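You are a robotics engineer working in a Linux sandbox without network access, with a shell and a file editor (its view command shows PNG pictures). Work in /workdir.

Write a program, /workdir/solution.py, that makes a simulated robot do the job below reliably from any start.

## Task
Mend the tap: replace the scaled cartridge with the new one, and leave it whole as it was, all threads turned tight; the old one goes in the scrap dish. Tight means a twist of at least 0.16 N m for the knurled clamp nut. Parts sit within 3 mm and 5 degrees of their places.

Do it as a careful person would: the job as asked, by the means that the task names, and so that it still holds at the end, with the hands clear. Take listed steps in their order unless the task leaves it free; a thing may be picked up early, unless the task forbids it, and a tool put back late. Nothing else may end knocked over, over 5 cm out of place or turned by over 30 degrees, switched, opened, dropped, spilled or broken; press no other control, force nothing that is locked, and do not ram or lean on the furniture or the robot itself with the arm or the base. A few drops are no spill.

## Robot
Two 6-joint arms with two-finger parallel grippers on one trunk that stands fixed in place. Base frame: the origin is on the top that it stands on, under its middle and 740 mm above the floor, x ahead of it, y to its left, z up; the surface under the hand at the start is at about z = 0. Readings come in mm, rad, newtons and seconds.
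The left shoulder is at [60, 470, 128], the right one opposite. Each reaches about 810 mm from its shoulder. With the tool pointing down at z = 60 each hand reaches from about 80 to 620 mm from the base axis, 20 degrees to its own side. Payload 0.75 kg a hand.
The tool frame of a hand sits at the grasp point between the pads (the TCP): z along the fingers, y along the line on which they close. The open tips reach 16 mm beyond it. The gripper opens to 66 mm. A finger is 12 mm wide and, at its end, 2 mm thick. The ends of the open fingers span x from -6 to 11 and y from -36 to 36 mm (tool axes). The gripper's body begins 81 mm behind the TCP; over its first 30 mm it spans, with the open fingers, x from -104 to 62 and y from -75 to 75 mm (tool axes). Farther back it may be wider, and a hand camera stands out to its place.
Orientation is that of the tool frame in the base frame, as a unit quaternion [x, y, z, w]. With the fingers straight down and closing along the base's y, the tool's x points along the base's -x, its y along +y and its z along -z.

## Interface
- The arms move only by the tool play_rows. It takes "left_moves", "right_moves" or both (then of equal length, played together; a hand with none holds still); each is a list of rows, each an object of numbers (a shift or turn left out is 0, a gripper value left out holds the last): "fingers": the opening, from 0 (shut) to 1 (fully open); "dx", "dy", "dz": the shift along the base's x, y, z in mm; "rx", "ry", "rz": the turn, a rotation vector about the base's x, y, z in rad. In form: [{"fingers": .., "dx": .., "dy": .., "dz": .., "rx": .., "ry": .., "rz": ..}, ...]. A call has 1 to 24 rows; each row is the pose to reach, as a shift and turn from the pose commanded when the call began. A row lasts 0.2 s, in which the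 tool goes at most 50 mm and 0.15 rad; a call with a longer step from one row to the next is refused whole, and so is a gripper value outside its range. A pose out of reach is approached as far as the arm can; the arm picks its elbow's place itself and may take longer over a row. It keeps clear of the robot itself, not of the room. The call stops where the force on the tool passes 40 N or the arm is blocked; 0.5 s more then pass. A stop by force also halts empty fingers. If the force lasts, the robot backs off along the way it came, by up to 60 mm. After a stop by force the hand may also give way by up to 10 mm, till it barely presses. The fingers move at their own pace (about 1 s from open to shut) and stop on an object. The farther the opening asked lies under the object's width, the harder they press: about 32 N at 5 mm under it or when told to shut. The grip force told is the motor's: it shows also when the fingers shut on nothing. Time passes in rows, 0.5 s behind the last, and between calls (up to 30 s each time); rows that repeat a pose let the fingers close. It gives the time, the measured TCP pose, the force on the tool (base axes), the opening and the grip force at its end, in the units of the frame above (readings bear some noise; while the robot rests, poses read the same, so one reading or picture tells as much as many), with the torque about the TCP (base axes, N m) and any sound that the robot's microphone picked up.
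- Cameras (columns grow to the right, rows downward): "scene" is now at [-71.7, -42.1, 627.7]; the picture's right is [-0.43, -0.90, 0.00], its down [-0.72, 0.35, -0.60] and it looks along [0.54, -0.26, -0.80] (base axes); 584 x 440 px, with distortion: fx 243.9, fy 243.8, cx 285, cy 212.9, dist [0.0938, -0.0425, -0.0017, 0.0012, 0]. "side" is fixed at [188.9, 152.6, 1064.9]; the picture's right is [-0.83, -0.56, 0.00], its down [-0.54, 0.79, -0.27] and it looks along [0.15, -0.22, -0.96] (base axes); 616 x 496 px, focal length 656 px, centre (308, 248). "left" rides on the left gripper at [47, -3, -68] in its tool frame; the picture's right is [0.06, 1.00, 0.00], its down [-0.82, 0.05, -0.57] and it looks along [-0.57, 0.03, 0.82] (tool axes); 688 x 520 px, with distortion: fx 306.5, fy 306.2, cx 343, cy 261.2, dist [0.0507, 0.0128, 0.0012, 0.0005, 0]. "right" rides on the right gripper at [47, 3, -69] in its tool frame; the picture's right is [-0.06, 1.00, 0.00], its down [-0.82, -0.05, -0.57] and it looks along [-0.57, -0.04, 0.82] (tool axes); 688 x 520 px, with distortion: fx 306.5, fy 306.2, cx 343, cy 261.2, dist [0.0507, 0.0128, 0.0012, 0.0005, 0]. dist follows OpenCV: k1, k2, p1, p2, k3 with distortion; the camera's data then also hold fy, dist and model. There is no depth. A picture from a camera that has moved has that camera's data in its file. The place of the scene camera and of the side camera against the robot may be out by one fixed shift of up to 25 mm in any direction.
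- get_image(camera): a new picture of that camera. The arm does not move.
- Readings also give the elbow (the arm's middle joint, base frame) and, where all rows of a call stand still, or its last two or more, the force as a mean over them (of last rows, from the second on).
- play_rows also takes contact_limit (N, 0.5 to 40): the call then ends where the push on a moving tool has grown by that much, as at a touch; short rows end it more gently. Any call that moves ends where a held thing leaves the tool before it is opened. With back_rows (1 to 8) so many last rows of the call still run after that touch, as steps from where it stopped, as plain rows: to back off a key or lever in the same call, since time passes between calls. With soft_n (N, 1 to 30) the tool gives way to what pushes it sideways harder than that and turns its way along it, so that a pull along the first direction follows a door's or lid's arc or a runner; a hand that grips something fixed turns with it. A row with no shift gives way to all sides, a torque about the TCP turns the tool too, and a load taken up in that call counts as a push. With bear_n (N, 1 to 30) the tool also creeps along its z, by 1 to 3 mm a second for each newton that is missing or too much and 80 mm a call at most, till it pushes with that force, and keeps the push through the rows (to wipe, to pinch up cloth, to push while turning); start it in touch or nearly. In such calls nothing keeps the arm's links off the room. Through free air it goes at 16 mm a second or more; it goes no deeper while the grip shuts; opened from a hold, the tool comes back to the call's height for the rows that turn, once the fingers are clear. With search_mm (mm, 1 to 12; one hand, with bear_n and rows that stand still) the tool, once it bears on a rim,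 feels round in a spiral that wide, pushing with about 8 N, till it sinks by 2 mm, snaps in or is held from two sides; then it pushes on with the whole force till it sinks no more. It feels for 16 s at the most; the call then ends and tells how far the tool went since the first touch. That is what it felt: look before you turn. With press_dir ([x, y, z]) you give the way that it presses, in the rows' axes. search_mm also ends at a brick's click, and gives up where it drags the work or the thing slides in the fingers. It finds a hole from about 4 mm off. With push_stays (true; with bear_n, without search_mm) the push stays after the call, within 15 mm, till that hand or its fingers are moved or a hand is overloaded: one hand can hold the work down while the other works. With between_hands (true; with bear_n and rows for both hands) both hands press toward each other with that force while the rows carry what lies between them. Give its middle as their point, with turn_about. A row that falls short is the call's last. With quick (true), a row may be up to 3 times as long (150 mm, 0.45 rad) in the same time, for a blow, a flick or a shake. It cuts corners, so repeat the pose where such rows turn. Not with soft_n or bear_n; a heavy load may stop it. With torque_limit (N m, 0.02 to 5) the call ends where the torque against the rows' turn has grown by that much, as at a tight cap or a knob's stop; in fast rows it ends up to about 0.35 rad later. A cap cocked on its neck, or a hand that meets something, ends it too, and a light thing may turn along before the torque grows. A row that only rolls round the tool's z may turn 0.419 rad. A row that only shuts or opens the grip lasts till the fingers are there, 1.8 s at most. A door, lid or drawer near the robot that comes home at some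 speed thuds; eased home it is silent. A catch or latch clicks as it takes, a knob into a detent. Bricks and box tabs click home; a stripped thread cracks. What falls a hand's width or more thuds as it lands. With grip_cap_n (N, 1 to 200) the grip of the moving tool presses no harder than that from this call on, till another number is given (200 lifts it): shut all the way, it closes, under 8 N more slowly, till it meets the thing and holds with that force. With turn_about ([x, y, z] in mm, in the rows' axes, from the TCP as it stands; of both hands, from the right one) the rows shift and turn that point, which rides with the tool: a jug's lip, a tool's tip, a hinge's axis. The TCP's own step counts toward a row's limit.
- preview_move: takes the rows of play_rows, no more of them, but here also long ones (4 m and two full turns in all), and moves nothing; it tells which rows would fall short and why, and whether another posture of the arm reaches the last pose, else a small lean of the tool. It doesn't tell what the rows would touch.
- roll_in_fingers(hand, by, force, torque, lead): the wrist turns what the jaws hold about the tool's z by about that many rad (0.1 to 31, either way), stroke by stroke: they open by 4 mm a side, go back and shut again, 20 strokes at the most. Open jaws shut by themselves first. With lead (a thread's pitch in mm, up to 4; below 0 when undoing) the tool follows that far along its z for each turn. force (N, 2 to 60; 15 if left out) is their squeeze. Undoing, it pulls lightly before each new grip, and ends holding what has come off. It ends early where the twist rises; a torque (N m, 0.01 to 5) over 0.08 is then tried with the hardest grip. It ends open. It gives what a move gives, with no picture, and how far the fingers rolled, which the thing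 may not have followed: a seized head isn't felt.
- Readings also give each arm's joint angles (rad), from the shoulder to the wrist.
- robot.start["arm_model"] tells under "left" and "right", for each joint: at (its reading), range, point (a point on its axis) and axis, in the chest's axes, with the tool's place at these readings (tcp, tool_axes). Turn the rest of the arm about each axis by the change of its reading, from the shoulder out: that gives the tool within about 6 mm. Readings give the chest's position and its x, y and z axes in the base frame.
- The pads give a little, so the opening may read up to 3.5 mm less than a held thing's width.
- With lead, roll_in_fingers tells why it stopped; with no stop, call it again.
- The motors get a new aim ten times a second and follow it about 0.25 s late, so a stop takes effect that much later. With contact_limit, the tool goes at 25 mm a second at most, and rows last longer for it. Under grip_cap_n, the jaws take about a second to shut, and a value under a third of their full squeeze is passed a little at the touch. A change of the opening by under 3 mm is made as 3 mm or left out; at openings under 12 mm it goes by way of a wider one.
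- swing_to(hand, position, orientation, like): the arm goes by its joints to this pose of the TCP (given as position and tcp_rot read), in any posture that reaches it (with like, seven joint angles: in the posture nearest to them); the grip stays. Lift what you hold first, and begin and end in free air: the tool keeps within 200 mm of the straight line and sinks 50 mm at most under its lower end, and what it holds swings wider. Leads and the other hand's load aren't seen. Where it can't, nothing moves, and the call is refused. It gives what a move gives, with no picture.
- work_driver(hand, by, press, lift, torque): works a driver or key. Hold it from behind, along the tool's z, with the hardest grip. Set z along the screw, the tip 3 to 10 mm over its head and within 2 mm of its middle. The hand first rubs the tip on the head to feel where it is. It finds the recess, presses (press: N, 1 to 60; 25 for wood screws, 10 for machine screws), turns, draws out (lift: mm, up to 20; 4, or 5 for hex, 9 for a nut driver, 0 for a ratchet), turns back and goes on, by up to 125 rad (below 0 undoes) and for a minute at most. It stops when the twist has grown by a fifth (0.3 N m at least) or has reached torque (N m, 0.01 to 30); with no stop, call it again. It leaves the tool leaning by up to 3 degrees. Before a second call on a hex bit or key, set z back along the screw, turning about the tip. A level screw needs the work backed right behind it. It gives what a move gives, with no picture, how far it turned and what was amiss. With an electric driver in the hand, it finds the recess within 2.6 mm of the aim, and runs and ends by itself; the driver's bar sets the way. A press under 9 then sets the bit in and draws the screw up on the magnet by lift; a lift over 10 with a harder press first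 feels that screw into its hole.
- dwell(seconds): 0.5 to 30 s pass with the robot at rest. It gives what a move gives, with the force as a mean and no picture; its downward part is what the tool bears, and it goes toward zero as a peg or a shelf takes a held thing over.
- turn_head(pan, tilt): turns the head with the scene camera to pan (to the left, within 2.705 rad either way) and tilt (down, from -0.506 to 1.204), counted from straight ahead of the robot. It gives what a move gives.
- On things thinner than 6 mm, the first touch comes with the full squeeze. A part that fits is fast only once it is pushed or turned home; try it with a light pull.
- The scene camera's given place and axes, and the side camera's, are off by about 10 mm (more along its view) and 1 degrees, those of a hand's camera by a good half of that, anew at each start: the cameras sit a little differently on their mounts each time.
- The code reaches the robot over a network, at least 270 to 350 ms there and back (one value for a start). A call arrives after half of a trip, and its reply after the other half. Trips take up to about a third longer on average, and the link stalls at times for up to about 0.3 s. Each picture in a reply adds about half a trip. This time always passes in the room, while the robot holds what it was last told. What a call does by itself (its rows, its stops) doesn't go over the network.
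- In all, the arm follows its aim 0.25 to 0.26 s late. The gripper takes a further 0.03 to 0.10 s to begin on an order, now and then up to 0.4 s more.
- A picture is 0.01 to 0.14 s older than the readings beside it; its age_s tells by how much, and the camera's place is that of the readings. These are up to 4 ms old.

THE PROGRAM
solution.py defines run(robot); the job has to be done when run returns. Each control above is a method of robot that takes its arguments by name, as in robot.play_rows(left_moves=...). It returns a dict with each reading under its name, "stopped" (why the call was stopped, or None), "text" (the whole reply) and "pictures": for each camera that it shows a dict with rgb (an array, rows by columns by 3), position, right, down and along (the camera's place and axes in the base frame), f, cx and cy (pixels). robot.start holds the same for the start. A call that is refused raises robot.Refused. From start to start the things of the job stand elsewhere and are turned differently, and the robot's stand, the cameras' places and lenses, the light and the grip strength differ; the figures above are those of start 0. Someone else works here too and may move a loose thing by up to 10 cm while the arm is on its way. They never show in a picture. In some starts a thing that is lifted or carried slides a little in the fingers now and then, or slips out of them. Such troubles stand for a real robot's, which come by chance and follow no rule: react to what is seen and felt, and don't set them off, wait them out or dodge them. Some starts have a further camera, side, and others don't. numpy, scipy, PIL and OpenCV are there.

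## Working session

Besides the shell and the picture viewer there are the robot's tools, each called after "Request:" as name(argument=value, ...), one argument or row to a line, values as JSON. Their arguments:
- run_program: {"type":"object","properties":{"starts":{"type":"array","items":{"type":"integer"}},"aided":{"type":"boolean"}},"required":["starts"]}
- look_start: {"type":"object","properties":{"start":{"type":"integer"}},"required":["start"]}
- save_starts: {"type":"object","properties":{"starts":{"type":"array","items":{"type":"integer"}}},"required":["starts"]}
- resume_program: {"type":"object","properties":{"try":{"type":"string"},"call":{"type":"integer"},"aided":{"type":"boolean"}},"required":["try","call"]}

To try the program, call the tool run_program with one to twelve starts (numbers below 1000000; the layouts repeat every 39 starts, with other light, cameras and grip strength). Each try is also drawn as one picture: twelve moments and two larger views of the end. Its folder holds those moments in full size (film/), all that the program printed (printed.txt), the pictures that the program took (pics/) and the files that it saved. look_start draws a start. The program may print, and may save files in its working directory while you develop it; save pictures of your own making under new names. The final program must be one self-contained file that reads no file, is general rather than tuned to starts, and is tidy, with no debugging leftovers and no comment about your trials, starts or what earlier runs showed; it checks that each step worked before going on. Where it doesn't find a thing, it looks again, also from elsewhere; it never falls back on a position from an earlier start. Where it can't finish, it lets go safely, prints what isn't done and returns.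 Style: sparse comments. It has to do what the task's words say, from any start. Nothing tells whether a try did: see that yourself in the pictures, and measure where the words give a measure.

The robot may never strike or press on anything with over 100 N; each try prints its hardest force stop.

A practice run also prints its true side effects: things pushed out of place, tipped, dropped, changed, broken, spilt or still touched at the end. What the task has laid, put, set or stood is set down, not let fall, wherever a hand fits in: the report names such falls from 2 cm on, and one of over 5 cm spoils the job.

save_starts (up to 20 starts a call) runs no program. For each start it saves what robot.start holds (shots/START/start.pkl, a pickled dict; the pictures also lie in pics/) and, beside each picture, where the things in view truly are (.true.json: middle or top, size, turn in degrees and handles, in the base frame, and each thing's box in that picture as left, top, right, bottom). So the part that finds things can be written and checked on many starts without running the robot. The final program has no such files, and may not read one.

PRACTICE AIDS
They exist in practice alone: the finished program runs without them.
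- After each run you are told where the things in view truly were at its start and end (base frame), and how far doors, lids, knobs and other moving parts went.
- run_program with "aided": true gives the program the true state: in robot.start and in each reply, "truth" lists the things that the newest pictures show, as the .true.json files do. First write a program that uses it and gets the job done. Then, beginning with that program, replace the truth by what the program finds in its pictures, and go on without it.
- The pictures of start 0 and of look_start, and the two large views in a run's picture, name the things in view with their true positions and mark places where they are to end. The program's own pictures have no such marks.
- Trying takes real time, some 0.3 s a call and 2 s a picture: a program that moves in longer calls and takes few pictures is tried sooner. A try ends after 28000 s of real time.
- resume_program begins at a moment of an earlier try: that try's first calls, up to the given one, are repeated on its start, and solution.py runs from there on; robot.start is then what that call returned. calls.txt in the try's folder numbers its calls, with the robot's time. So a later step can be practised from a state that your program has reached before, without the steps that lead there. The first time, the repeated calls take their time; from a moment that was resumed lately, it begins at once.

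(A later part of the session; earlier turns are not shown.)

```bash
cd /workdir; cat src/a_base.py src/d_plan.py
```

```text
"""Replaces the cartridge of a mixer tap. Lengths are in mm; poses are 4 x 4 matrices in the base frame."""
from contextlib import contextmanager, suppress
from copy import copy
from functools import partial

import cv2
import numpy as np
from scipy.spatial.transform import Rotation

UP = np.array([0.0, 0.0, 1.0])
FULL_OPEN = 66.0
TIP = 16.0
PAD = np.array([3.5, 0.0, TIP])


class Trouble(Exception):
    """The job can't go on."""


class Mishap(Trouble):
    """A step went wrong and may be tried again."""


def turn(axis, angle):
    angle = np.asarray(angle, float)
    i, j = (axis + 1) % 3, (axis + 2) % 3
    m = np.zeros(angle.shape + (3, 3))
    m[..., axis, axis] = 1
    m[..., i, i] = m[..., j, j] = np.cos(angle)
    m[..., j, i] = np.sin(angle)
    m[..., i, j] = -m[..., j, i]
    return m


def from_rotvec(v):
    return cv2.Rodrigues(np.asarray(v, float))[0]


def to_rotvec(m):
    return Rotation.from_matrix(m).as_rotvec()


def norm(v):
    return np.linalg.norm(v, axis=-1)


def unit(v):
    return v / (norm(v)[..., None] + 1e-12)


def wrap(angle):
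    return (angle + np.pi) % (2 * np.pi) - np.pi


def frame(position=(0, 0, 0), rotation=np.eye(3)):
    position, rotation = np.asarray(position, float), np.asarray(rotation, float)
    m = np.zeros(np.broadcast_shapes(position.shape[:-1], rotation.shape[:-2]) + (4, 4))
    m[..., :3, :3], m[..., :3, 3], m[..., 3, 3] = rotation, position, 1
    return m


def flat(x, y, yaw, z=0.0):
    return frame((x, y, z), turn(2, yaw))


def shifted(pose, by):
    return frame(pose[..., :3, 3] + by, pose[..., :3, :3])


def nudged(pose, six):
    return pose @ frame(six[:3], from_rotvec(six[3:]))


def apply(pose, points):
    return np.asarray(points, float) @ np.swapaxes(pose[..., :3, :3], -1, -2) + pose[..., None, :3, 3]


def heading(v):
    return np.arctan2(v[..., 1], v[..., 0])


def levelled(pose):
    return frame(pose[:3, 3], turn(2, heading(pose[:3, 0])))


def upright(pose):
    return pose[..., 2, 2] > 0.7


def lying(pose):
    return np.abs(pose[..., 2, 2]) <= 0.7


def downward(yaw, tilt=0.0):
    """Tool axes: camera looking towards yaw, fingers leaning that way by tilt."""
    return turn(2, yaw) @ turn(1, np.pi - np.asarray(tilt))


def camera_pose(shot):
    u, _, v = np.linalg.svd(np.array([shot["right"], shot["down"], shot["along"]], float).T)
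    return frame(shot["position"], u @ v)


class Arm:
    """Kinematics and motion of one arm. Joint vectors are true angles: reading + offset."""

    JOINTS = [0, 1, 3, 4, 5, 6]
    STIFFNESS = 1e3 * np.array([43, 200, 190, 10, 37, 10])
    STIR = 0.016 * np.array([(1, 1), (-1, 1), (-1, 0), (-1, -1), (1, -1), (1, 0), (0, 0), (0, 0)]) @ np.eye(6)[3:5]

    def __init__(self, robot, side):
        self.robot, self.side = robot, side
        model = robot.start["arm_model"][side]
        point = np.array(model["point"]) + robot.start["chest position"]
        at = np.array(model["at"])[self.JOINTS]
        self.limits = np.array(model["range"])[self.JOINTS]
        self.sense = np.sign(model["axis"][0][2])
        self.shoulder = point[1]
        upper = point[3] - point[1]
        self.upper = norm(upper)
        self.crook = np.arcsin(upper @ turn(2, self.sense * at[0])[:, 0] / self.upper) - at[1]
        self.fore = norm(point[5] - point[3])
        self.hand = norm(np.array(model["tcp"]) - model["point"][5])
        self.given_mount = np.linalg.inv(self.tool(at)) @ camera_pose(robot.start["pictures"][side])
        self.offset, self.sag, self.heard = np.zeros(6), np.zeros(6), ""
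        self.take(robot.start)
        self.command, self.in_step = self.tool(self.reading), False

    def links(self, q):
        """Elbow, wrist and tool frame."""
        q = np.moveaxis(np.asarray(q, float), -1, 0)
        base = turn(2, self.sense * q[0])
        elbow = self.shoulder + self.upper * (base @ turn(1, q[1] + self.crook))[..., 2]
        fore = base @ turn(1, q[1] + q[2] - np.pi / 2)
        wrist = elbow + self.fore * fore[..., 0]
        axes = fore @ turn(0, self.sense * q[3]) @ turn(1, q[4]) @ turn(0, self.sense * q[5]) @ turn(1, np.pi / 2)
        return elbow, wrist, frame(wrist + self.hand * axes[..., 2], axes)

    def tool(self, q):
        return self.links(q)[2]

    def joints(self, pose, roll=0.0):
        """Inverse kinematics; a pose out of reach gives a straight elbow."""
        w = pose[..., :3, 3] - self.hand * pose[..., :3, 2] - self.shoulder
        yaw, d = heading(w), norm(w)
        bend = np.arccos(np.clip((d * d - self.upper**2 - self.fore**2) / (2 * self.upper * self.fore), -1, 1))
        lean = np.arccos(w[..., 2] / d) - np.arctan2(self.fore * np.sin(bend), self.upper + self.fore * np.cos(bend))
        fore = turn(2, yaw) @ turn(1, lean + bend - np.pi / 2)
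        m = np.swapaxes(fore, -1, -2) @ pose[..., :3, :3] @ turn(1, -np.pi / 2)
        last = self.sense * np.arctan2(m[..., 0, 1], m[..., 0, 2])
        return np.stack([self.sense * yaw, lean - self.crook, bend + self.crook,
                         self.sense * np.arctan2(m[..., 1, 0], -m[..., 2, 0]),
                         np.arccos(np.clip(m[..., 0, 0], -1, 1)), roll + wrap(last - roll)], -1)

    def spare(self, q):
        """Distance from the joint limits, the straight elbow and the straight wrist."""
        low, high = self.limits.T.copy()
        low[2], low[3], high[3], low[4] = self.crook + 0.15, -1.5, 1.5, 0.3
        return np.minimum(q - self.offset - low, high - q + self.offset).min(-1)

    @property
    def q(self):
        return self.reading + self.offset

    @property
    def pose(self):
        return self.tool(self.q)

    @property
    def tips(self):
        return apply(self.pose, [PAD])[0]

    def take(self, reply):
        q = np.array(reply[self.side + "_joint angles"])[self.JOINTS]
        # The position reading is finer than the joint readings.
        here = self.tool(q)[:3, 3]
        jac = (self.tool(q + 1e-4 * np.eye(6))[:, :3, 3] - here).T / 1e-4
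        miss = np.array(reply[self.side + "_position"]) - here
        self.reading = q + jac.T @ np.linalg.solve(jac @ jac.T + 150**2 * np.eye(3), miss)
        self.width = reply[self.side + "_gripper_width"]
        self.force = np.array(reply[self.side + "_wrist_force"])
        self.moment = np.array(reply[self.side + "_moment"])
        self.heard += str(reply.get("heard", ""))

    def resistance(self, way):
        """The force against going up (1) or down (-1): the mean of what elbow and shoulder tell, less friction."""
        _, wrist, tool = self.links(self.reading)
        out = unit((wrist - self.shoulder) * (1, 1, 0))
        torque = np.cross(wrist - self.shoulder, self.force) @ np.cross(out, UP)
        by_shoulder = torque / ((tool[:3, 3] - self.shoulder) @ out)
        return -way * (self.force[2] + by_shoulder) / 2 - 2

    def band(self, q):
        """How far a command has to lead each joint before friction lets it move."""
        reach = norm((self.tool(q)[:3, 3] - self.shoulder)[:2])
        return np.array([1.6, 0.023 * reach, 5.2, 2.0, 2.0, 2.0]) * 1e-3

    def sides(self):
        """Where the command lies within each joint's band, from -1 to 1."""
        lead = self.joints(self.command, self.reading[5]) - self.reading - self.sag
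        return np.clip(lead / self.band(self.q), -1, 1)

    def swing(self, pose):
        """Goes to a pose as it is read; from then on the command is known."""
        like = np.insert(self.joints(pose), 2, 0.0)
        reply = self.robot.swing_to(hand=self.side, position=pose[:3, 3].tolist(), like=like.tolist(),
                                    orientation=Rotation.from_matrix(pose[:3, :3]).as_quat().tolist())
        self.take(reply)
        self.command = self.tool(self.reading) if reply["stopped"] else pose
        self.sag = np.clip(self.joints(self.command, self.reading[5]) - self.reading, -0.03, 0.03)
        self.in_step = not reply["stopped"]

    def play(self, commands, fingers=None, **options):
        """Sends commanded tool poses as rows; returns why the call stopped, or None."""
        rows, spin = [], np.zeros(3)
        for pose in commands:
            v = to_rotvec(pose[:3, :3] @ self.command[:3, :3].T)
            spin = min(v, v - 2 * np.pi * unit(v), key=lambda w: norm(w - spin))
            values = np.r_[pose[:3, 3] - self.command[:3, 3], spin]
            rows.append(dict(zip(("dx", "dy", "dz", "rx", "ry", "rz"), map(float, values))))
            if fingers is not None:
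                rows[-1]["fingers"] = float(np.clip(fingers / FULL_OPEN, 0, 1))
        reply = self.robot.play_rows(**{self.side + "_moves": rows}, **options)
        self.take(reply)
        stopped = reply["stopped"] or ("out of reach" if "out of reach" in reply["text"] else None)
        self.command = self.tool(self.reading) if stopped else commands[-1]
        self.in_step &= not stopped and np.abs(self.sag).max() < 0.04
        if stopped:
            dbg("   STOP", stopped, self.width, self.pose[:3, 3])
        return stopped

    def obey(self, commands, fingers=None):
        """Sends commanded joint vectors, one a row; a long first step is split up."""
        first = np.linalg.inv(self.command) @ self.tool(commands[0])
        rows = int(max(norm(first[:3, 3]) / 40, norm(to_rotvec(first[:3, :3])) / 0.125))
        commands = [*np.linspace(self.joints(self.command, commands[0][5]), commands[0], rows + 2)[1:-1], *commands]
        for i in range(0, len(commands), 24):
            stopped = self.play(list(self.tool(commands[i:i + 24])), fingers)
            if stopped:
                raise Mishap("the " + self.side + " arm stopped: " + stopped)

    def follow(self, path, fingers=None):
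        """Runs along joint vectors, one a row, leading each joint by its friction band."""
        side, mark, commands = self.sides(), self.q, []
        for q in path:
            moves = np.abs(q - mark) > 8e-4
            side, mark = np.where(moves, np.sign(q - mark), side), np.where(moves, q, mark)
            commands.append(mark - self.offset + self.sag + self.band(q) * side)
        self.obey(commands + commands[-1:] * 2, fingers)
        if np.abs(mark - self.q).max() > 0.12 or self.resistance(-1) > 12:
            self.relax()
            raise Mishap("the " + self.side + " arm was held back")
        self.sag = np.clip(self.sag + mark - self.q, -0.05, 0.05)

    def sweep(self, *stops):
        """Rows through joint vectors, straight in joint space, eased at both ends."""
        path = np.concatenate([stops[:1]] + [np.linspace(a, b, 13)[1:] for a, b in zip(stops, stops[1:])])
        poses = self.tool(path)
        shift = norm(np.diff(poses[:, :3, 3], axis=0))
        angle = norm(to_rotvec(poses[1:, :3, :3] @ np.swapaxes(poses[:-1, :3, :3], 1, 2)))
        rows = np.r_[0, np.cumsum(np.maximum(shift / 30, angle / 0.11) + 1e-6)]
        n = int(np.ceil(rows[-1]))
        pace = np.r_[0.5, np.ones(n - 1), 0.35, 0.15] if n > 1 else np.ones(1)
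        return list(np.array([np.interp(np.cumsum(pace) / pace.sum() * rows[-1], rows, q) for q in path.T]).T)

    def slide(self, pose, step=10.0):
        if self.spare(self.joints(pose, self.q[5])) < -0.1:
            raise Mishap("the " + self.side + " hand can't reach there")
        here = self.pose
        way, spin = pose[:3, 3] - here[:3, 3], to_rotvec(pose[:3, :3] @ here[:3, :3].T)
        n = max(1, int(np.ceil(max(norm(way) / step, norm(spin) / 0.08))))
        self.follow([self.joints(frame(here[:3, 3] + way * t, from_rotvec(spin * t) @ here[:3, :3]), self.q[5])
                     for t in np.arange(1, n + 1) / n])

    def rise(self, by, step=10.0):
        """Lifts the fingers straight up; at the end of its reach the hand leans for that."""
        pose = shifted(self.pose, max(by, 0) * UP)
        axis = unit(np.cross(pose[:3, 3] - self.shoulder, UP))
        poses = frame(pose[:3, 3], [from_rotvec(lean * axis) @ pose[:3, :3] for lean in np.arange(0, 0.3, 0.02)])
        self.slide(poses[(self.spare(self.joints(poses, self.q[5])) > 0).argmax()], step)

    def settle(self, pose, point, across=0.5, height=1.0):
        """Comes down in free air till a point of the tool is where the pose has it."""
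        point = np.r_[point, 1]
        for n in range(9):
            miss = (pose @ point - self.pose @ point)[:3]
            spin = to_rotvec(pose[:3, :3] @ self.pose[:3, :3].T)
            dbg("      settle", n, miss, np.degrees(spin))
            if norm(miss[:2]) < across + 0.08 * n and abs(miss[2]) < height and norm(spin) < 0.03:
                return
            if norm(miss[:2]) > 5 or norm(spin) > 0.03 or not -9 < miss[2] < height:
                self.slide(shifted(pose, 4 * UP))
                continue
            near = self.tool(self.q + 1e-4 * np.eye(6))
            jac = np.c_[(near @ point - self.pose @ point)[:, :3],
                        40 * to_rotvec(near[:, :3, :3] @ self.pose[:3, :3].T)].T / 1e-4
            dq = np.linalg.solve(jac, np.eye(6)[2] * miss[2] * 0.85 * (miss[2] < -height))
            # Sideways corrections are left to the joints with the least friction.
            light = [0, 3, 4, 5]
            if norm(miss[:2]) > 0.7 * across:
                dq[light] += 0.8 * np.linalg.lstsq(jac[:, light], np.r_[miss[:2], 0, 40 * spin], rcond=None)[0]
            self.follow([self.q + dq])

    def drive(self, way, longest=4.0, aim=None, stir_above=np.inf):
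        """Goes straight up (1) or down (-1) step by step. Yields how far it is held back, and by what force.

        Above the given height the wrist stirs meanwhile, so that a held part finds its way past a rim.
        """
        line, side = shifted(self.pose, -self.pose[2, 3] * UP), self.sides()
        aim = self.tips if aim is None else aim
        lag, step, trim = 0.0, min(4.0, longest), np.zeros(6)
        while lag < 100:
            height = self.pose[2, 3]
            wobble = self.STIR if height > stir_above else np.zeros((3, 6))
            shares = np.r_[np.linspace(0, 1, len(wobble)), 1]
            path = self.joints(shifted(line, np.outer(height + way * step * shares, UP)), self.q[5])
            side = np.where(np.abs(path[-1] - path[0]) > 1e-4 * step, np.sign(path[-1] - path[0]), side)
            # The lag is taken up by bending each joint as an upright force does, so nothing pushes sideways.
            jac = (apply(self.tool(self.q + 1e-4 * np.eye(6)), [PAD])[:, 0] - self.tips).T / 1e-4
            bend = jac[2] / self.STIFFNESS
            lead = self.band(self.q) * side + way * lag * bend / (jac[2] @ bend) + trim
            stopped = self.play(list(self.tool(path[1:] - self.offset + self.sag + lead + wobble)))
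            if stopped and "force" not in stopped:
                raise Mishap("the " + self.side + " arm stopped: " + stopped)
            went, miss = way * (self.pose[2, 3] - height), (aim - self.tips)[:2]
            lag, force = (np.inf, np.inf) if stopped else (max(0.0, lag + step - went), self.resistance(way))
            step = min(2 * step, longest) if lag < 3 else min(7.0, 2 * longest) if went < 1.5 and force < 14 else 3.5
            trim[[0, 4]] += np.linalg.lstsq(jac[:2, [0, 4]], 0.7 * unit(miss) * max(norm(miss) - 0.4, 0), rcond=None)[0]
            trim = np.clip(trim, -0.025, 0.025) * (0.9, 0, 0, 0, 1, 0)
            dbg("      drive lag", lag, "res", self.resistance(way), "went", went, "miss", miss, "z", self.pose[2, 3], "F", self.force, self.width, self.heard)
            yield lag, force

    def relax(self):
        self.obey([self.reading + self.sag] * 2)

    def roll(self, angle, step=0.4, **options):
        """Turns the last joint alone, clockwise as seen from behind the tool."""
        angles = np.linspace(0, angle, int(np.ceil(abs(angle) / step)) + 1)[1:]
        return self.play(list(self.command @ frame(rotation=turn(2, np.r_[angles, angle]))), **options)

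    def grip(self, opening, force=200):
        self.play([self.command] * 3, fingers=opening, grip_cap_n=force)


# Things stand in the way as posts: x, y, radius, top.
PLATE_POSTS = [(x, y, 42, 23) for x in (-25, 20, 65) for y in (-30, 30)]
POLE = [(0, 0, 60, 700)]
DISH_FLOOR = 12.0


def placed(pose, posts):
    posts = np.array(posts, float).reshape(-1, 4)
    return np.c_[apply(pose, posts[:, :3] * (1, 1, 0))[:, :2], posts[:, 2], posts[:, 3] + pose[2, 3]]


def hand_points(opening):
    fingers = [(x, side * (opening / 2 + out), TIP - back)
               for back in (0, 15, 30, 50, 70) for x in (-1 - 0.36 * back, 9 + 0.35 * back)
               for out in (0.1 * back, 3 + 0.5 * back) for side in (-1, 1)]
    camera = [(x, y, -58) for x in (35, 66) for y in (-24, 0, 24)]
    body = [(x, y, -81) for x in np.linspace(-104, 62, 5) for y in np.linspace(-75, 75, 5)]
    return np.array(fingers + camera + body, float)


def load_points(part, in_hand):
    handle = [(x + radius, y, bottom) for x, radius, bottom, _ in part.limb[::2] for y in (-radius, radius)]
    return apply(in_hand, [*circle(part.radius, 0, 8), (0, 0, 0), part.height * UP, *handle])


def clearance(arm, q, points, posts, board):
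    """Least distance of hand and forearm from the posts and from what stands round the board."""
    elbow, wrist, tool = arm.links(q)
    limb = [wrist + (tool[..., :3, 3] - wrist) * t for t in (0.2, 0.45)]
    limb += [wrist + (elbow - wrist) * t for t in np.linspace(0, 1, 8)]
    p = np.concatenate([apply(tool, points), np.stack(limb, -2)], -2).astype(np.float32)
    thick = np.r_[np.zeros(len(points)), np.full(len(limb), 42.0)]
    least = np.full(p.shape[:-1], np.inf)
    for x, y, radius, top in posts:
        least = np.minimum(least, np.maximum(np.hypot(p[..., 0] - x, p[..., 1] - y) - radius, p[..., 2] - top))
    local = apply(np.linalg.inv(board), p)
    behind = 0.87 * (BOARD_HALF[0] + 15 + 0.55 * local[..., 2] - local[..., 0])
    beside = np.maximum(BOARD_HALF[1] + 25 - np.abs(local[..., 1]), local[..., 2] - 120)
    beside = np.where(thick > 0, np.inf, beside)
    return (np.minimum(least, np.minimum(behind, beside)) - thick).min(-1)


def grasp_pose(part, pose, yaw, tilt):
    axes = downward(yaw + lying(pose) * wrap(2 * (heading(pose[:3, 2]) - yaw)) / 2, tilt)
    tips = pose[:3, 3] + pose[:3, 2] * (part.tip + 5 * np.abs(np.sin(tilt))[..., None]) - 6 * lying(pose) * UP
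    return frame(tips - axes @ PAD, axes)


def within_reach(arm, pose):
    wrist = pose[:3, 3] - arm.hand * pose[:3, 2] - arm.shoulder
    most = np.sqrt(max((arm.upper + arm.fore - 9)**2 - wrist[2]**2, 1e4))
    return shifted(pose, -unit(wrist * (1, 1, 0)) * max(0.0, norm(wrist[:2]) - most))


def route(arm, goal, points, posts, board):
    """Joint rows to a pose: the lowest way that keeps clear, or else the clearest."""
    ends = np.array([arm.q, arm.joints(goal)])
    wanted = min(18.0, 0.75 * clearance(arm, ends, points, posts, board).min() - 0.5)
    top, best = max(arm.pose[2, 3], goal[2, 3]), (-np.inf, -np.inf, None)
    for height, lift_start, lift_end in [(top, 0, 0), (top, 1, 1)] + [
            (top + more, *lifts) for more in (25, 60, 110, 170, 240) for lifts in ((0, 1), (1, 0), (1, 1))]:
        stops = [ends[0]]
        for pose, q, lifted, order in ((arm.pose, ends[0], lift_start, 1), (goal, ends[1], lift_end, -1)):
            if lifted and height > pose[2, 3] + 3:
                for rise in np.linspace(0, height - pose[2, 3], 4)[1:][::order]:
                    stops.append(arm.joints(within_reach(arm, shifted(pose, rise * UP)), q[5]))
        rows = arm.sweep(*stops, ends[1])
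        dense = np.concatenate([np.linspace(a, b, 4)[1:] for a, b in zip([ends[0]] + rows, rows)])
        if arm.spare(dense).min() < min(0.05, arm.spare(ends).min() - 0.01):
            continue
        room = clearance(arm, dense, points, posts, board).min()
        if room >= wanted:
            return rows
        best = max(best, (room - 0.2 * len(rows), room, rows), key=lambda found: found[0])
    if best[1] < min(wanted - 3.0, 3.0):
        raise Mishap("no clear way for the " + arm.side + " hand")
    return best[2]
```

```bash
cd /workdir; cat dev/raw.py; ls runs/039_start237; ls runs/039_start237/pics | grep png | tr '\n' ' ' | cut -c1-1500; echo; sed -n 195,240p runs/039_start237/calls.txt | cut -c1-220; cat runs/039_start237/printed.txt
```

```text
import sys,glob
from PIL import Image, ImageDraw
run,cols,w=sys.argv[1],int(sys.argv[2]),int(sys.argv[3]);h=w*520//688
ks=sys.argv[4:];M=Image.new('RGB',(cols*w,h*((len(ks)+cols-1)//cols)))
for i,k in enumerate(ks):
    im=Image.open(glob.glob(f'/workdir/runs/{run}/pics/{int(k):03d}_*.png')[0]).convert('RGB').resize((w,h),Image.LANCZOS)
    ImageDraw.Draw(im).text((4,4),k,fill=(255,255,0));M.paste(im,(w*(i%cols),h*(i//cols)))
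M.save('/workdir/dev/m.png')
calls.txt
film
film.png
pics
printed.txt
solution.py
000_left.png 000_right.png 000_scene.png 000_side.png 005_scene.png 008_right.png 011_right.png 013_right.png 016_right.png 019_right.png 021_right.png 024_right.png 026_right.png 030_left.png 033_left.png 035_left.png 038_left.png 042_left.png 045_left.png 048_left.png 050_left.png 053_left.png 055_left.png 066_left.png 069_left.png 080_left.png 082_left.png 087_left.png 099_left.png 101_left.png 111_left.png 113_left.png 118_left.png 127_left.png 129_left.png 139_left.png 142_left.png 145_left.png 151_left.png 162_left.png 174_left.png 183_left.png 197_left.png 200_left.png 208_left.png 210_left.png 219_left.png 221_left.png 224_left.png 237_left.png 239_left.png 241_left.png 246_left.png 248_left.png 252_left.png 254_left.png 259_left.png 261_left.png 263_left.png 265_left.png 267_left.png 269_left.png 271_left.png 273_left.png 276_left.png 278_left.png 280_left.png 282_left.png 284_left.png 286_left.png 288_left.png 290_left.png 293_left.png 295_left.png 297_left.png 299_left.png 301_left.png 303_left.png 305_left.png 307_left.png 309_left.png 311_left.png 314_left.png 316_left.png 318_left.png 320_left.png 322_left.png 324_left.png 

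195 396.9 s play_rows
196 398.5 s play_rows
197 400.0 s play_rows
198 401.5 s play_rows
199 403.1 s play_rows
200 405.4 s play_rows
201 405.8 s get_image
202 408.6 s play_rows
203 409.1 s get_image
204 413.9 s play_rows
205 414.3 s get_image
206 418.0 s play_rows
207 419.3 s play_rows
208 421.3 s play_rows
209 421.7 s get_image
210 424.7 s play_rows
211 425.2 s get_image
212 428.8 s play_rows
213 430.1 s play_rows
214 432.1 s play_rows
215 432.4 s get_image
216 435.5 s play_rows
217 436.0 s get_image
218 439.5 s play_rows
219 440.8 s play_rows
220 442.7 s play_rows
221 443.1 s get_image
222 446.8 s play_rows
223 447.2 s get_image
224 449.8 s play_rows
225 450.2 s get_image
226 452.4 s play_rows
227 452.8 s get_image
228 455.4 s play_rows
229 455.8 s get_image
230 458.0 s play_rows
231 458.4 s get_image
232 461.0 s play_rows
233 461.4 s get_image
234 463.6 s play_rows
235 464.1 s get_image
236 466.7 s play_rows
237 467.1 s get_image
238 469.4 s play_rows
239 469.8 s get_image
240 472.5 s play_rows
Trying again: the thrust collar isn't seen between the fingers
Trying again: the left arm was held back
Trying again: the left arm was held back
Trying again: the left arm was held back
Trying again: the left hand can't reach there
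Trying again: the left hand can't reach there
Trying again: the left hand can't reach there
Trying again: the left hand can't reach there
Trying again: the left hand can't reach there
Trying again: the left hand can't reach there
Stopped: it failed too often
Not done: take off the thrust collar; put the old cartridge in the scrap dish; fit the new cartridge; fit the thrust collar; fit the clamp nut; fit the limiter ring; fit the shroud; fit the lever
Trying again: the left hand can't reach there
Trying again: the left hand can't reach there
Trying again: the left hand can't reach there
Trying again: the left hand can't reach there
Trying again: the left hand can't reach there
Trying again: the left hand can't reach there
Trying again: the left hand can't reach there
Trying again: the left hand can't reach there
Trying again: the left hand can't reach there
Trying again: the left hand can't reach there
```

```bash
cd /workdir; python3 dev/raw.py 039_start237 3 520 208 210 219 221 224 237 239 241 246; grep -n get_image runs/039_start237/calls.txt | sed -n 38,56p | tr '\n' ';'
```

```text
152:152 317.1 s get_image;164:164 339.6 s get_image;167:167 344.6 s get_image;174:174 357.0 s get_image;176:176 362.6 s get_image;184:184 377.1 s get_image;186:186 382.0 s get_image;189:189 386.6 s get_image;201:201 405.8 s get_image;203:203 409.1 s get_image;205:205 414.3 s get_image;209:209 421.7 s get_image;211:211 425.2 s get_image;215:215 432.4 s get_image;217:217 436.0 s get_image;221:221 443.1 s get_image;223:223 447.2 s get_image;225:225 450.2 s get_image;227:227 452.8 s get_image;
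```

View /workdir/dev/m.png

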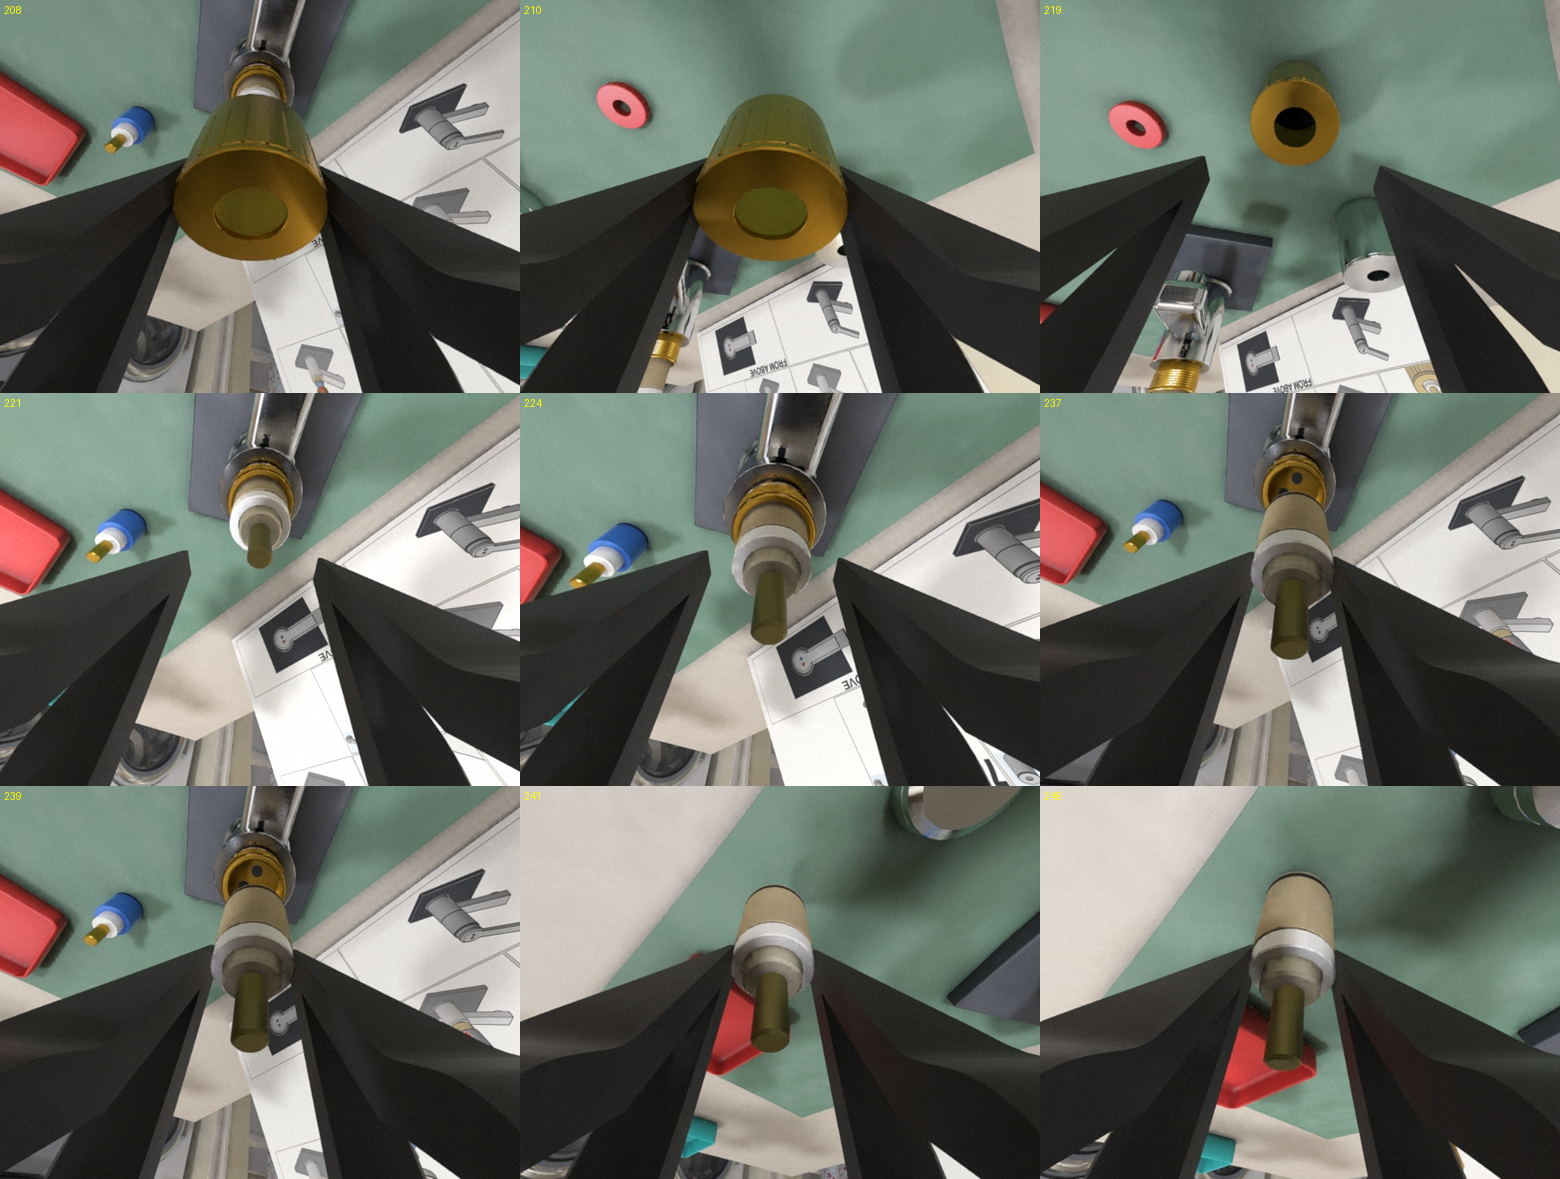

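```bash
cd /workdir; cat dev/t30.py; cat dev/build.sh; cat dev/x23.py; cat dev/mkck.py; ls runs/039_start237/pics/237*; cat runs/039_start237/pics/237_left.json
```

```text
from lib import *
import lib
G=Log('036_start228')
def saved(j,k,width,run='035_start228'):
    f=glob.glob(f'/workdir/runs/{run}/pics/{k:03d}_*.png')[0];sh=json.load(open(f[:-3]+'json'));sh['rgb']=cv2.imread(f)[...,::-1].copy()
    arm={a.side:a for a in j.arms}[f.split('_')[-1][:-4]]
    arm.reading=arm.joints(camera_pose(sh)@np.linalg.inv(arm.given_mount));arm.width=width;j.arm=arm
    p=Picture(sh,arm);j.survey.place(p);return p
if __name__=='__main__':
    lib.VERBOSE=True
    j,_=G.get(86);h0=j.in_hand.copy();ims=[]
    for k in (505,507,514,519,537,539,554,561):
        if k==537: j.in_hand=h0.copy()
        p=saved(j,k,50.2);j.look=lambda:p;print(k);t=time.time()
        try: j.look_in_hand()
        except Mishap as e: print(e)
        print('   t',round(time.time()-t,2))
        ims.append(draw(p,[(p.project(j.shroud.outline(j.where(j.shroud),p.camera[:3,3])[0]),(255,0,255))]))
    tile(ims,4,scale=.6)
#!/bin/bash
# build.sh [checkpoint] [experiment.py]  -> dev build of solution.py
cd /workdir
cat src/*.py dev/wrap.py > solution.py
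echo "RESUME = '${1:+/workdir/$1}'" >> solution.py
[ -n "$2" ] && cat $2 >> solution.py
python3 -m py_compile solution.py && wc -l solution.py
_persist = Job.persist
SYNC = [1]
def _p(job, step):
    if SYNC:
        SYNC.pop()
        for a in job.arms:
            a.take(REC.start); a.command = a.tool(a.reading + a.sag); a.in_step = False
        job.survey.doubt_tap(4.0)
        if job.arm.width > 60:
            job.held = job.around = None; job.shroud.pose = flat(452, -170, 2.0, 8)
    return _persist(job, step)
Job.persist = _p
# mkck.py run call step : checkpoint from the picture taken at that call
from lib import *
import io
run,call,step=sys.argv[1],int(sys.argv[2]),int(sys.argv[3])
d=glob.glob(f'/workdir/runs/{run}*')[0]
n0=min(int(f.split('_')[-1][:-4]) for f in glob.glob(d+'/ck*.pkl'))
G=Log(run);name,k,r=G.L[call-n0-1];assert name=='get_image',name
pickle.dump(('state',r['state'],call,step),open(f'{d}/st_{call}.pkl','wb'));print(f'{d}/st_{call}.pkl')
runs/039_start237/pics/237_left.json
runs/039_start237/pics/237_left.png
{"position": [365.9, 89.8, 261.0], "right": [0.7289, 0.6822, 0.0573], "down": [0.4929, -0.581, 0.6476], "along": [0.4751, -0.4438, -0.7599], "f": 306.5, "cx": 343.0, "cy": 261.2, "fy": 306.2, "dist": [0.0507, 0.0128, 0.0012, 0.0005, 0], "model": "radial", "age_s": 0.084}
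```

```bash
cd /workdir; cat src/b_see.py
```

```text
BOARD_TOP = 8.0
BOARD_HALF = np.array([165.0, 340.0])
BOARD_COLOUR = np.array([96.0, 120.0, 103.0], np.float32)
PLATE_TOP = 21.7
PLATE_HALF = np.array([74.8, 59.8])
DISH_HALF = np.array([55.0, 55.0])
AXIS_ON_PLATE = -20.0
# Outline of a finger as its camera sees it: tool x, distance from the pad, tool z.
FINGER = np.array([[22, 80, -30], [22, 30, -30], [16.9, 26.2, -30], [9.2, 0.1, 16], [-0.8, 0, 15.6], [-24.4, 6.6, -50]])


def greenness(rgb):
    return rgb[..., 1] - (rgb[..., 0] + rgb[..., 2]) / 2


def sample(image, uv):
    shape = uv.shape[:-1]
    uv = uv.reshape(-1, 2).astype(np.float32)
    rows = np.resize(uv, (len(uv) // 4096 + 1, min(4096, len(uv) + 1), 2))
    values = cv2.remap(image, rows, None, cv2.INTER_LINEAR, borderMode=cv2.BORDER_REPLICATE)
    return values.reshape((-1,) + image.shape[2:])[:len(uv)].reshape(shape + image.shape[2:])


def grid(*axes):
    return np.stack(np.meshgrid(*axes, indexing="ij"), -1)


class Picture:
    """A picture in colours scaled to those of the board, with the camera's model."""

    def __init__(self, shot, arm=None):
        self.shot, self.arm, self.colours = shot, arm, {}
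        if arm:
            self.reading, self.width = arm.reading, arm.width
        rgb = cv2.GaussianBlur(shot["rgb"].astype(np.float32), (0, 0), 0.8)
        some = rgb[::4, ::4].reshape(-1, 3)
        level = some.mean(1)
        blueness = some[:, 2] / (some[:, 1] + 1)
        board = some[(level > 45) & (greenness(some) > 0.11 * level) & (np.abs(blueness - 0.78) < 0.22)]
        self.rgb = rgb * BOARD_COLOUR / np.median(board, 0) if len(board) > 200 else rgb
        self.green = greenness(self.rgb)
        self.grey = self.rgb.mean(2)
        self.root = np.sqrt(self.rgb + 10)
        self.glare = np.clip((rgb.min(2) - 170) / 40, 0, 1)
        self.free = np.ones(self.grey.shape, np.float32)
        self.camera = camera_pose(shot)

    def project(self, points, camera=None):
        camera = self.camera if camera is None else camera
        p = (points - camera[:3, 3]) @ camera[:3, :3]
        depth = np.maximum(p[..., 2], 1.0)
        x, y = p[..., 0] / depth, p[..., 1] / depth
        k1, k2, p1, p2, k3 = self.shot["dist"]
        r = np.minimum(x * x + y * y, 3.0)
        a = 1 + r * (k1 + r * (k2 + r * k3))
        return np.stack([self.shot["f"] * (x * a + 2 * p1 * x * y + p2 * (r + 2 * x * x)) + self.shot["cx"],
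                         self.shot["fy"] * (y * a + p1 * (r + 2 * y * y) + 2 * p2 * x * y) + self.shot["cy"]], -1)

    def likeness(self, colour):
        if colour not in self.colours:
            r, g, b = np.moveaxis(self.rgb, -1, 0) / (self.grey + 8)
            green = np.minimum(g - (r + b) / 2 - 0.05, g - r) / 0.06
            amount = {"green": green, "not green": 1 - green,
                      "white": np.minimum(1 - green, np.minimum((self.grey - 55) / 20, (0.45 - np.abs(r - b)) / 0.15)),
                      "tan": np.minimum(np.minimum(r - b - 0.08, r - g + 0.02), 0.35 - r + g) / 0.06,
                      "red": np.minimum(r - g - 0.3, 0.35 - g + b) / 0.2,
                      "brass": np.maximum(np.minimum(g - b - 0.25, r - g + 0.15) / 0.2, 0.8 * self.glare),
                      "blue": (b - np.maximum(r, g) - 0.08) / 0.15}[colour]
            self.colours[colour] = np.clip(amount, 0, 1).astype(np.float32)
        return self.colours[colour]

    def shows(self, uv):
        return sample(self.free, uv) > 0.5

    def mask_fingers(self, mount):
        free = np.zeros(self.grey.shape, np.uint8)
        free[3:-3, 3:-3] = 1
        if self.arm:
            for side in (-1, 1):
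                corners = finger_outline(self.width, side)
                line = np.concatenate([np.linspace(a, b, 8) for a, b in zip(corners, corners[1:])])
                uv = np.clip(self.project(line, mount), -2000, 2000)
                uv = np.r_[uv, [[uv[-1, 0], 2000], [side * 2000, 2000], [side * 2000, uv[0, 1]]]].astype(np.int32)
                cv2.fillPoly(free, [uv], 0)
                cv2.polylines(free, [uv], True, 0, 5)
        self.free = free.astype(np.float32)

    def without(self, shapes):
        """A copy in which some convex shapes count as out of view."""
        rest = copy(self)
        rest.free = self.free.copy()
        for points in shapes:
            hull = cv2.convexHull(np.clip(self.project(points), -3000, 3000).astype(np.int32))
            cv2.fillConvexPoly(rest.free, hull, 0)
            cv2.polylines(rest.free, [hull], True, 0, 7)
        return rest

    def normals(self, points, outward, along, camera):
        """Pixels of edge points, and the edge's normals in the picture."""
        uv = self.project(points, camera)
        normal = unit(self.project(points + 0.2 * along, camera) - uv)[:, ::-1] * (1, -1)
        side = np.sign(((self.project(points + 0.2 * outward, camera) - uv) * normal).sum(1))
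        return uv, normal * side[:, None]

    def find_edges(self, channel, uv, normal, reach, least):
        """The strongest rise of a channel along each normal, and the grey before and behind it."""
        steps = np.arange(-np.ceil(reach.max()) - 3, np.ceil(reach.max()) + 3.1, 0.5)
        line = uv[:, None] + normal[:, None] * steps[:, None]
        along = normal[:, None, ::-1] * (1, -1)
        profile = np.mean([sample(channel, line + along * k) for k in range(-2, 3)], 0)
        rise, steps = profile[:, 6:] - profile[:, :-6], steps[3:-3]
        best = np.where(np.abs(steps) <= reach[:, None], rise, -np.inf).argmax(1)
        a, b, c = (rise[np.arange(len(uv)), best + k] for k in (-1, 0, 1))
        found = uv + normal * (steps[best] + 0.25 * np.clip((a - c) / np.minimum(a - 2 * b + c, -1e-6), -2, 2))[:, None]
        good = (b > least) & (b >= a) & (b >= c)
        return found, good, sample(self.grey, found - 2.5 * normal), sample(self.grey, found + 2.5 * normal)

    def find_rectangle(self, half, height, colour, yaws):
        """Searches the work top for a green, red or dark rectangle. Returns a score, and its place and yaw."""
        step = 3.0
        spots = grid(np.arange(60, 660, step), np.arange(-560, 560, step), [height])[:, :, 0]
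        uv = self.project(spots)
        rgb = sample(self.rgb, uv)
        level = rgb.mean(-1) + 5
        green = np.clip(greenness(rgb) / level / 0.08 - 1, -1, 1)
        plain = (np.ptp(rgb, axis=-1) < 0.45 * level) & (level < 135)
        alike = {"green": green, "dark": np.where((green < 0) & ~plain, 0.1, -green),
                 "red": 1.5 * sample(self.likeness("red"), uv) - 0.5}[colour]
        alike = (alike * self.shows(uv)).astype(np.float32)
        span = np.arange(-np.ceil(norm(half) / step) - 6, np.ceil(norm(half) / step) + 7) * step
        best = (-1.0, None)
        for yaw in yaws:
            inside = (half - np.abs(grid(span, span) @ turn(2, yaw)[:2, :2])).min(-1)
            kernel = np.clip(inside / step, -1, 1) * (np.abs(inside) < 15)
            score = cv2.filter2D(alike, -1, (kernel / np.abs(kernel).sum()).astype(np.float32),
                                 borderType=cv2.BORDER_CONSTANT)
            if score.max() > best[0]:
                best = score.max(), np.r_[spots.reshape(-1, 3)[score.argmax(), :2], yaw]
        return best


def in_sight(points, picture, blockers, margin=-0.15):
    shown = np.ones(len(points), bool)
    for part, pose in blockers:
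        back = np.linalg.inv(pose)
        shown &= ~part.hides(apply(back, points), apply(back, picture.camera[None, :3, 3])[0], margin)
    return shown


def finger_outline(width, side):
    return (FINGER + (0, width / 2, 0)) * (1, side, 1)


def rectangle_outline(half, top, eye, count):
    """Points, outward and edge directions of the outline of a slab on the board, seen from eye."""
    points, outward = [], []
    for out in np.array([(1, 0), (0, 1), (-1, 0), (0, -1)]):
        line = half * (out + np.linspace(-0.96, 0.96, count)[:, None] * out[::-1])
        points.append(np.c_[line, np.full(count, BOARD_TOP if (eye[:2] - half * out) @ out > 0 else top)])
        outward += [np.r_[out, 0]] * count
    return np.vstack(points), np.array(outward), np.cross(UP, outward)


class Survey:
    """Kalman filter of the joints' offsets, the cameras' mounts and the places of board and tap."""

    OFFSET = {"left": slice(0, 6), "right": slice(12, 18)}
    MOUNT = {"left": slice(6, 12), "right": slice(18, 24)}
    HEAD, BOARD, PLATE, SWAY = slice(24, 30), slice(30, 33), slice(33, 36), slice(36, 42)
    HAND_DOUBT = [0.025] * 6 + [7.0] * 3 + [0.007] * 3
    DOUBT = np.array(HAND_DOUBT * 2 + [20.0] * 3 + [0.02] * 3 + [60.0, 60.0, 0.3] * 2 + [8e-4] * 6)

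    def __init__(self):
        self.x = np.zeros(len(self.DOUBT))
        self.cov = np.diag(self.DOUBT**2)

    @property
    def board(self):
        return flat(*self.x[self.BOARD])

    @property
    def plate(self):
        return flat(*self.x[self.PLATE])

    @property
    def tap(self):
        return self.plate @ flat(AXIS_ON_PLATE, 0, 0)

    def doubt_tap(self, mm):
        self.cov[self.PLATE, self.PLATE] += np.diag([mm, mm, mm / 100])**2

    def mount(self, arm, x=None):
        return nudged(arm.given_mount, (self.x if x is None else x)[self.MOUNT[arm.side]])

    def cameras(self, picture, x):
        """The camera's pose in the base, and in the frames of the things it is checked on."""
        arm = picture.arm
        if arm:
            mount = self.mount(arm, x)
            camera = arm.tool(picture.reading + x[self.OFFSET[arm.side]] + x[self.SWAY]) @ mount
        else:
            mount = camera = nudged(camera_pose(picture.shot), x[self.HEAD])
        return {"base": camera, "fingers": mount, "board": np.linalg.inv(flat(*x[self.BOARD])) @ camera,
                "plate": np.linalg.inv(flat(*x[self.PLATE])) @ camera}

    def place(self, picture):
        cameras = self.cameras(picture, self.x)
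        picture.camera = cameras["base"]
        picture.mask_fingers(cameras["fingers"])
        if picture.arm:
            picture.arm.offset = self.x[self.OFFSET[picture.arm.side]] + self.x[self.SWAY]
        return cameras

    def outline(self, picture, thing, camera):
        if thing == "board":
            points, outward, along = rectangle_outline(BOARD_HALF, BOARD_TOP, camera[:3, 3], 40)
            return points, -outward, along
        if thing == "plate":
            return rectangle_outline(PLATE_HALF, PLATE_TOP, camera[:3, 3], 25)
        points, outward, along = [], [], []
        for side in (-1, 1):
            corners = finger_outline(picture.width, side)
            inward = (0, -side, 0)
            for i, first, last, out in ((2, 0.7, 0.95, (1, 0, 0)), (3, 0.2, 0.8, inward), (4, 0.08, 0.55, inward)):
                way = corners[i + 1] - corners[i]
                points += list(corners[i] + np.linspace(first, last, 6)[:, None] * way)
                outward += [out] * 6
                along += [unit(way)] * 6
        return np.array(points), np.array(outward, float), np.array(along)

    def misses(self, picture, marks):
        """How far the marked points lie from where they are seen, and how that changes with the state."""
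        def at(x):
            cameras = self.cameras(picture, x)
            return np.concatenate([((picture.project(points, cameras[thing]) - uv) * normal).sum(1)
                                   for thing, (points, uv, normal) in marks.items()])
        miss, steps = at(self.x), 1e-3 * self.DOUBT
        return miss, np.array([at(self.x + step) - miss for step in np.diag(steps)]).T / steps

    def correct(self, picture, marks, prior, noise):
        mean, cov = prior
        for _ in range(3):
            miss, jac = self.misses(picture, marks)
            weight = 1 / (noise**2 + 2 * miss**2)
            known = np.linalg.inv(cov)
            self.cov = np.linalg.inv(known + jac.T @ (weight[:, None] * jac))
            self.x = self.x - self.cov @ (jac.T @ (weight * miss) + known @ (self.x - mean))

    def marks(self, picture, things, least_reach, blockers):
        """Edges found near where the things' outlines should be, and the share of each that agrees."""
        cameras, marks, shares = self.place(picture), {}, {}
        for thing in things:
            points, outward, along = self.outline(picture, thing, cameras[thing])
            uv, normal = picture.normals(points, outward, along, cameras[thing])
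            jac = self.misses(picture, {thing: (points, uv, normal)})[1]
            reach = np.clip(3 * np.sqrt(((jac @ self.cov) * jac).sum(1)), least_reach, 25)
            if thing == "fingers":
                found, good, before, _ = picture.find_edges(np.minimum(picture.grey, 95), uv, normal, reach, 14)
                shown, good = np.ones(len(uv), bool), good & (before < 70)
            else:
                found, good, before, behind = picture.find_edges(picture.green, uv, normal, reach, 4)
                shown = picture.shows(uv) & picture.shows(found)
                in_base = apply(picture.camera @ np.linalg.inv(cameras[thing]), points)
                shown &= in_sight(in_base, picture, blockers(), 1.5)
                good &= shown & ((thing == "plate") | (before > 0.9 * behind))
            marks[thing] = points[good], found[good], normal[good]
            shares[thing] = (good & (norm(found - uv) < 1.5)).sum(), shown.sum()
        return marks, shares

    def update(self, picture, things=("board", "plate"), guess=None, blockers=list):
        """Takes in a picture. Returns how many outline points of each thing agree, of how many in view."""
        self.x[self.SWAY] = self.cov[self.SWAY] = self.cov[:, self.SWAY] = 0
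        self.cov[self.SWAY, self.SWAY] = np.diag(self.DOUBT[self.SWAY]**2)
        prior = self.x.copy(), self.cov.copy()
        if guess:
            self.place(picture)
            marks = {}
            for thing, pose in guess.items():
                camera = np.linalg.inv(flat(*pose)) @ picture.camera
                points, outward, along = self.outline(picture, thing, camera)
                marks[thing] = (points, *picture.normals(points, outward, along, camera))
            self.correct(picture, marks, prior, 25.0)
        for least_reach, noise in ((6, 6.0), (4, 3.0), (3, 1.5), (2.5, 1.0)):
            self.correct(picture, self.marks(picture, things, least_reach, blockers)[0], prior, noise)
        return self.marks(picture, things, 2.5, blockers)[1]

    def search_plate(self, picture):
        self.place(picture)
        yaws = self.x[self.PLATE][2] + np.radians(np.arange(-90, 90, 4))
        return picture.find_rectangle(PLATE_HALF, (BOARD_TOP + PLATE_TOP) / 2, "dark", yaws)
```

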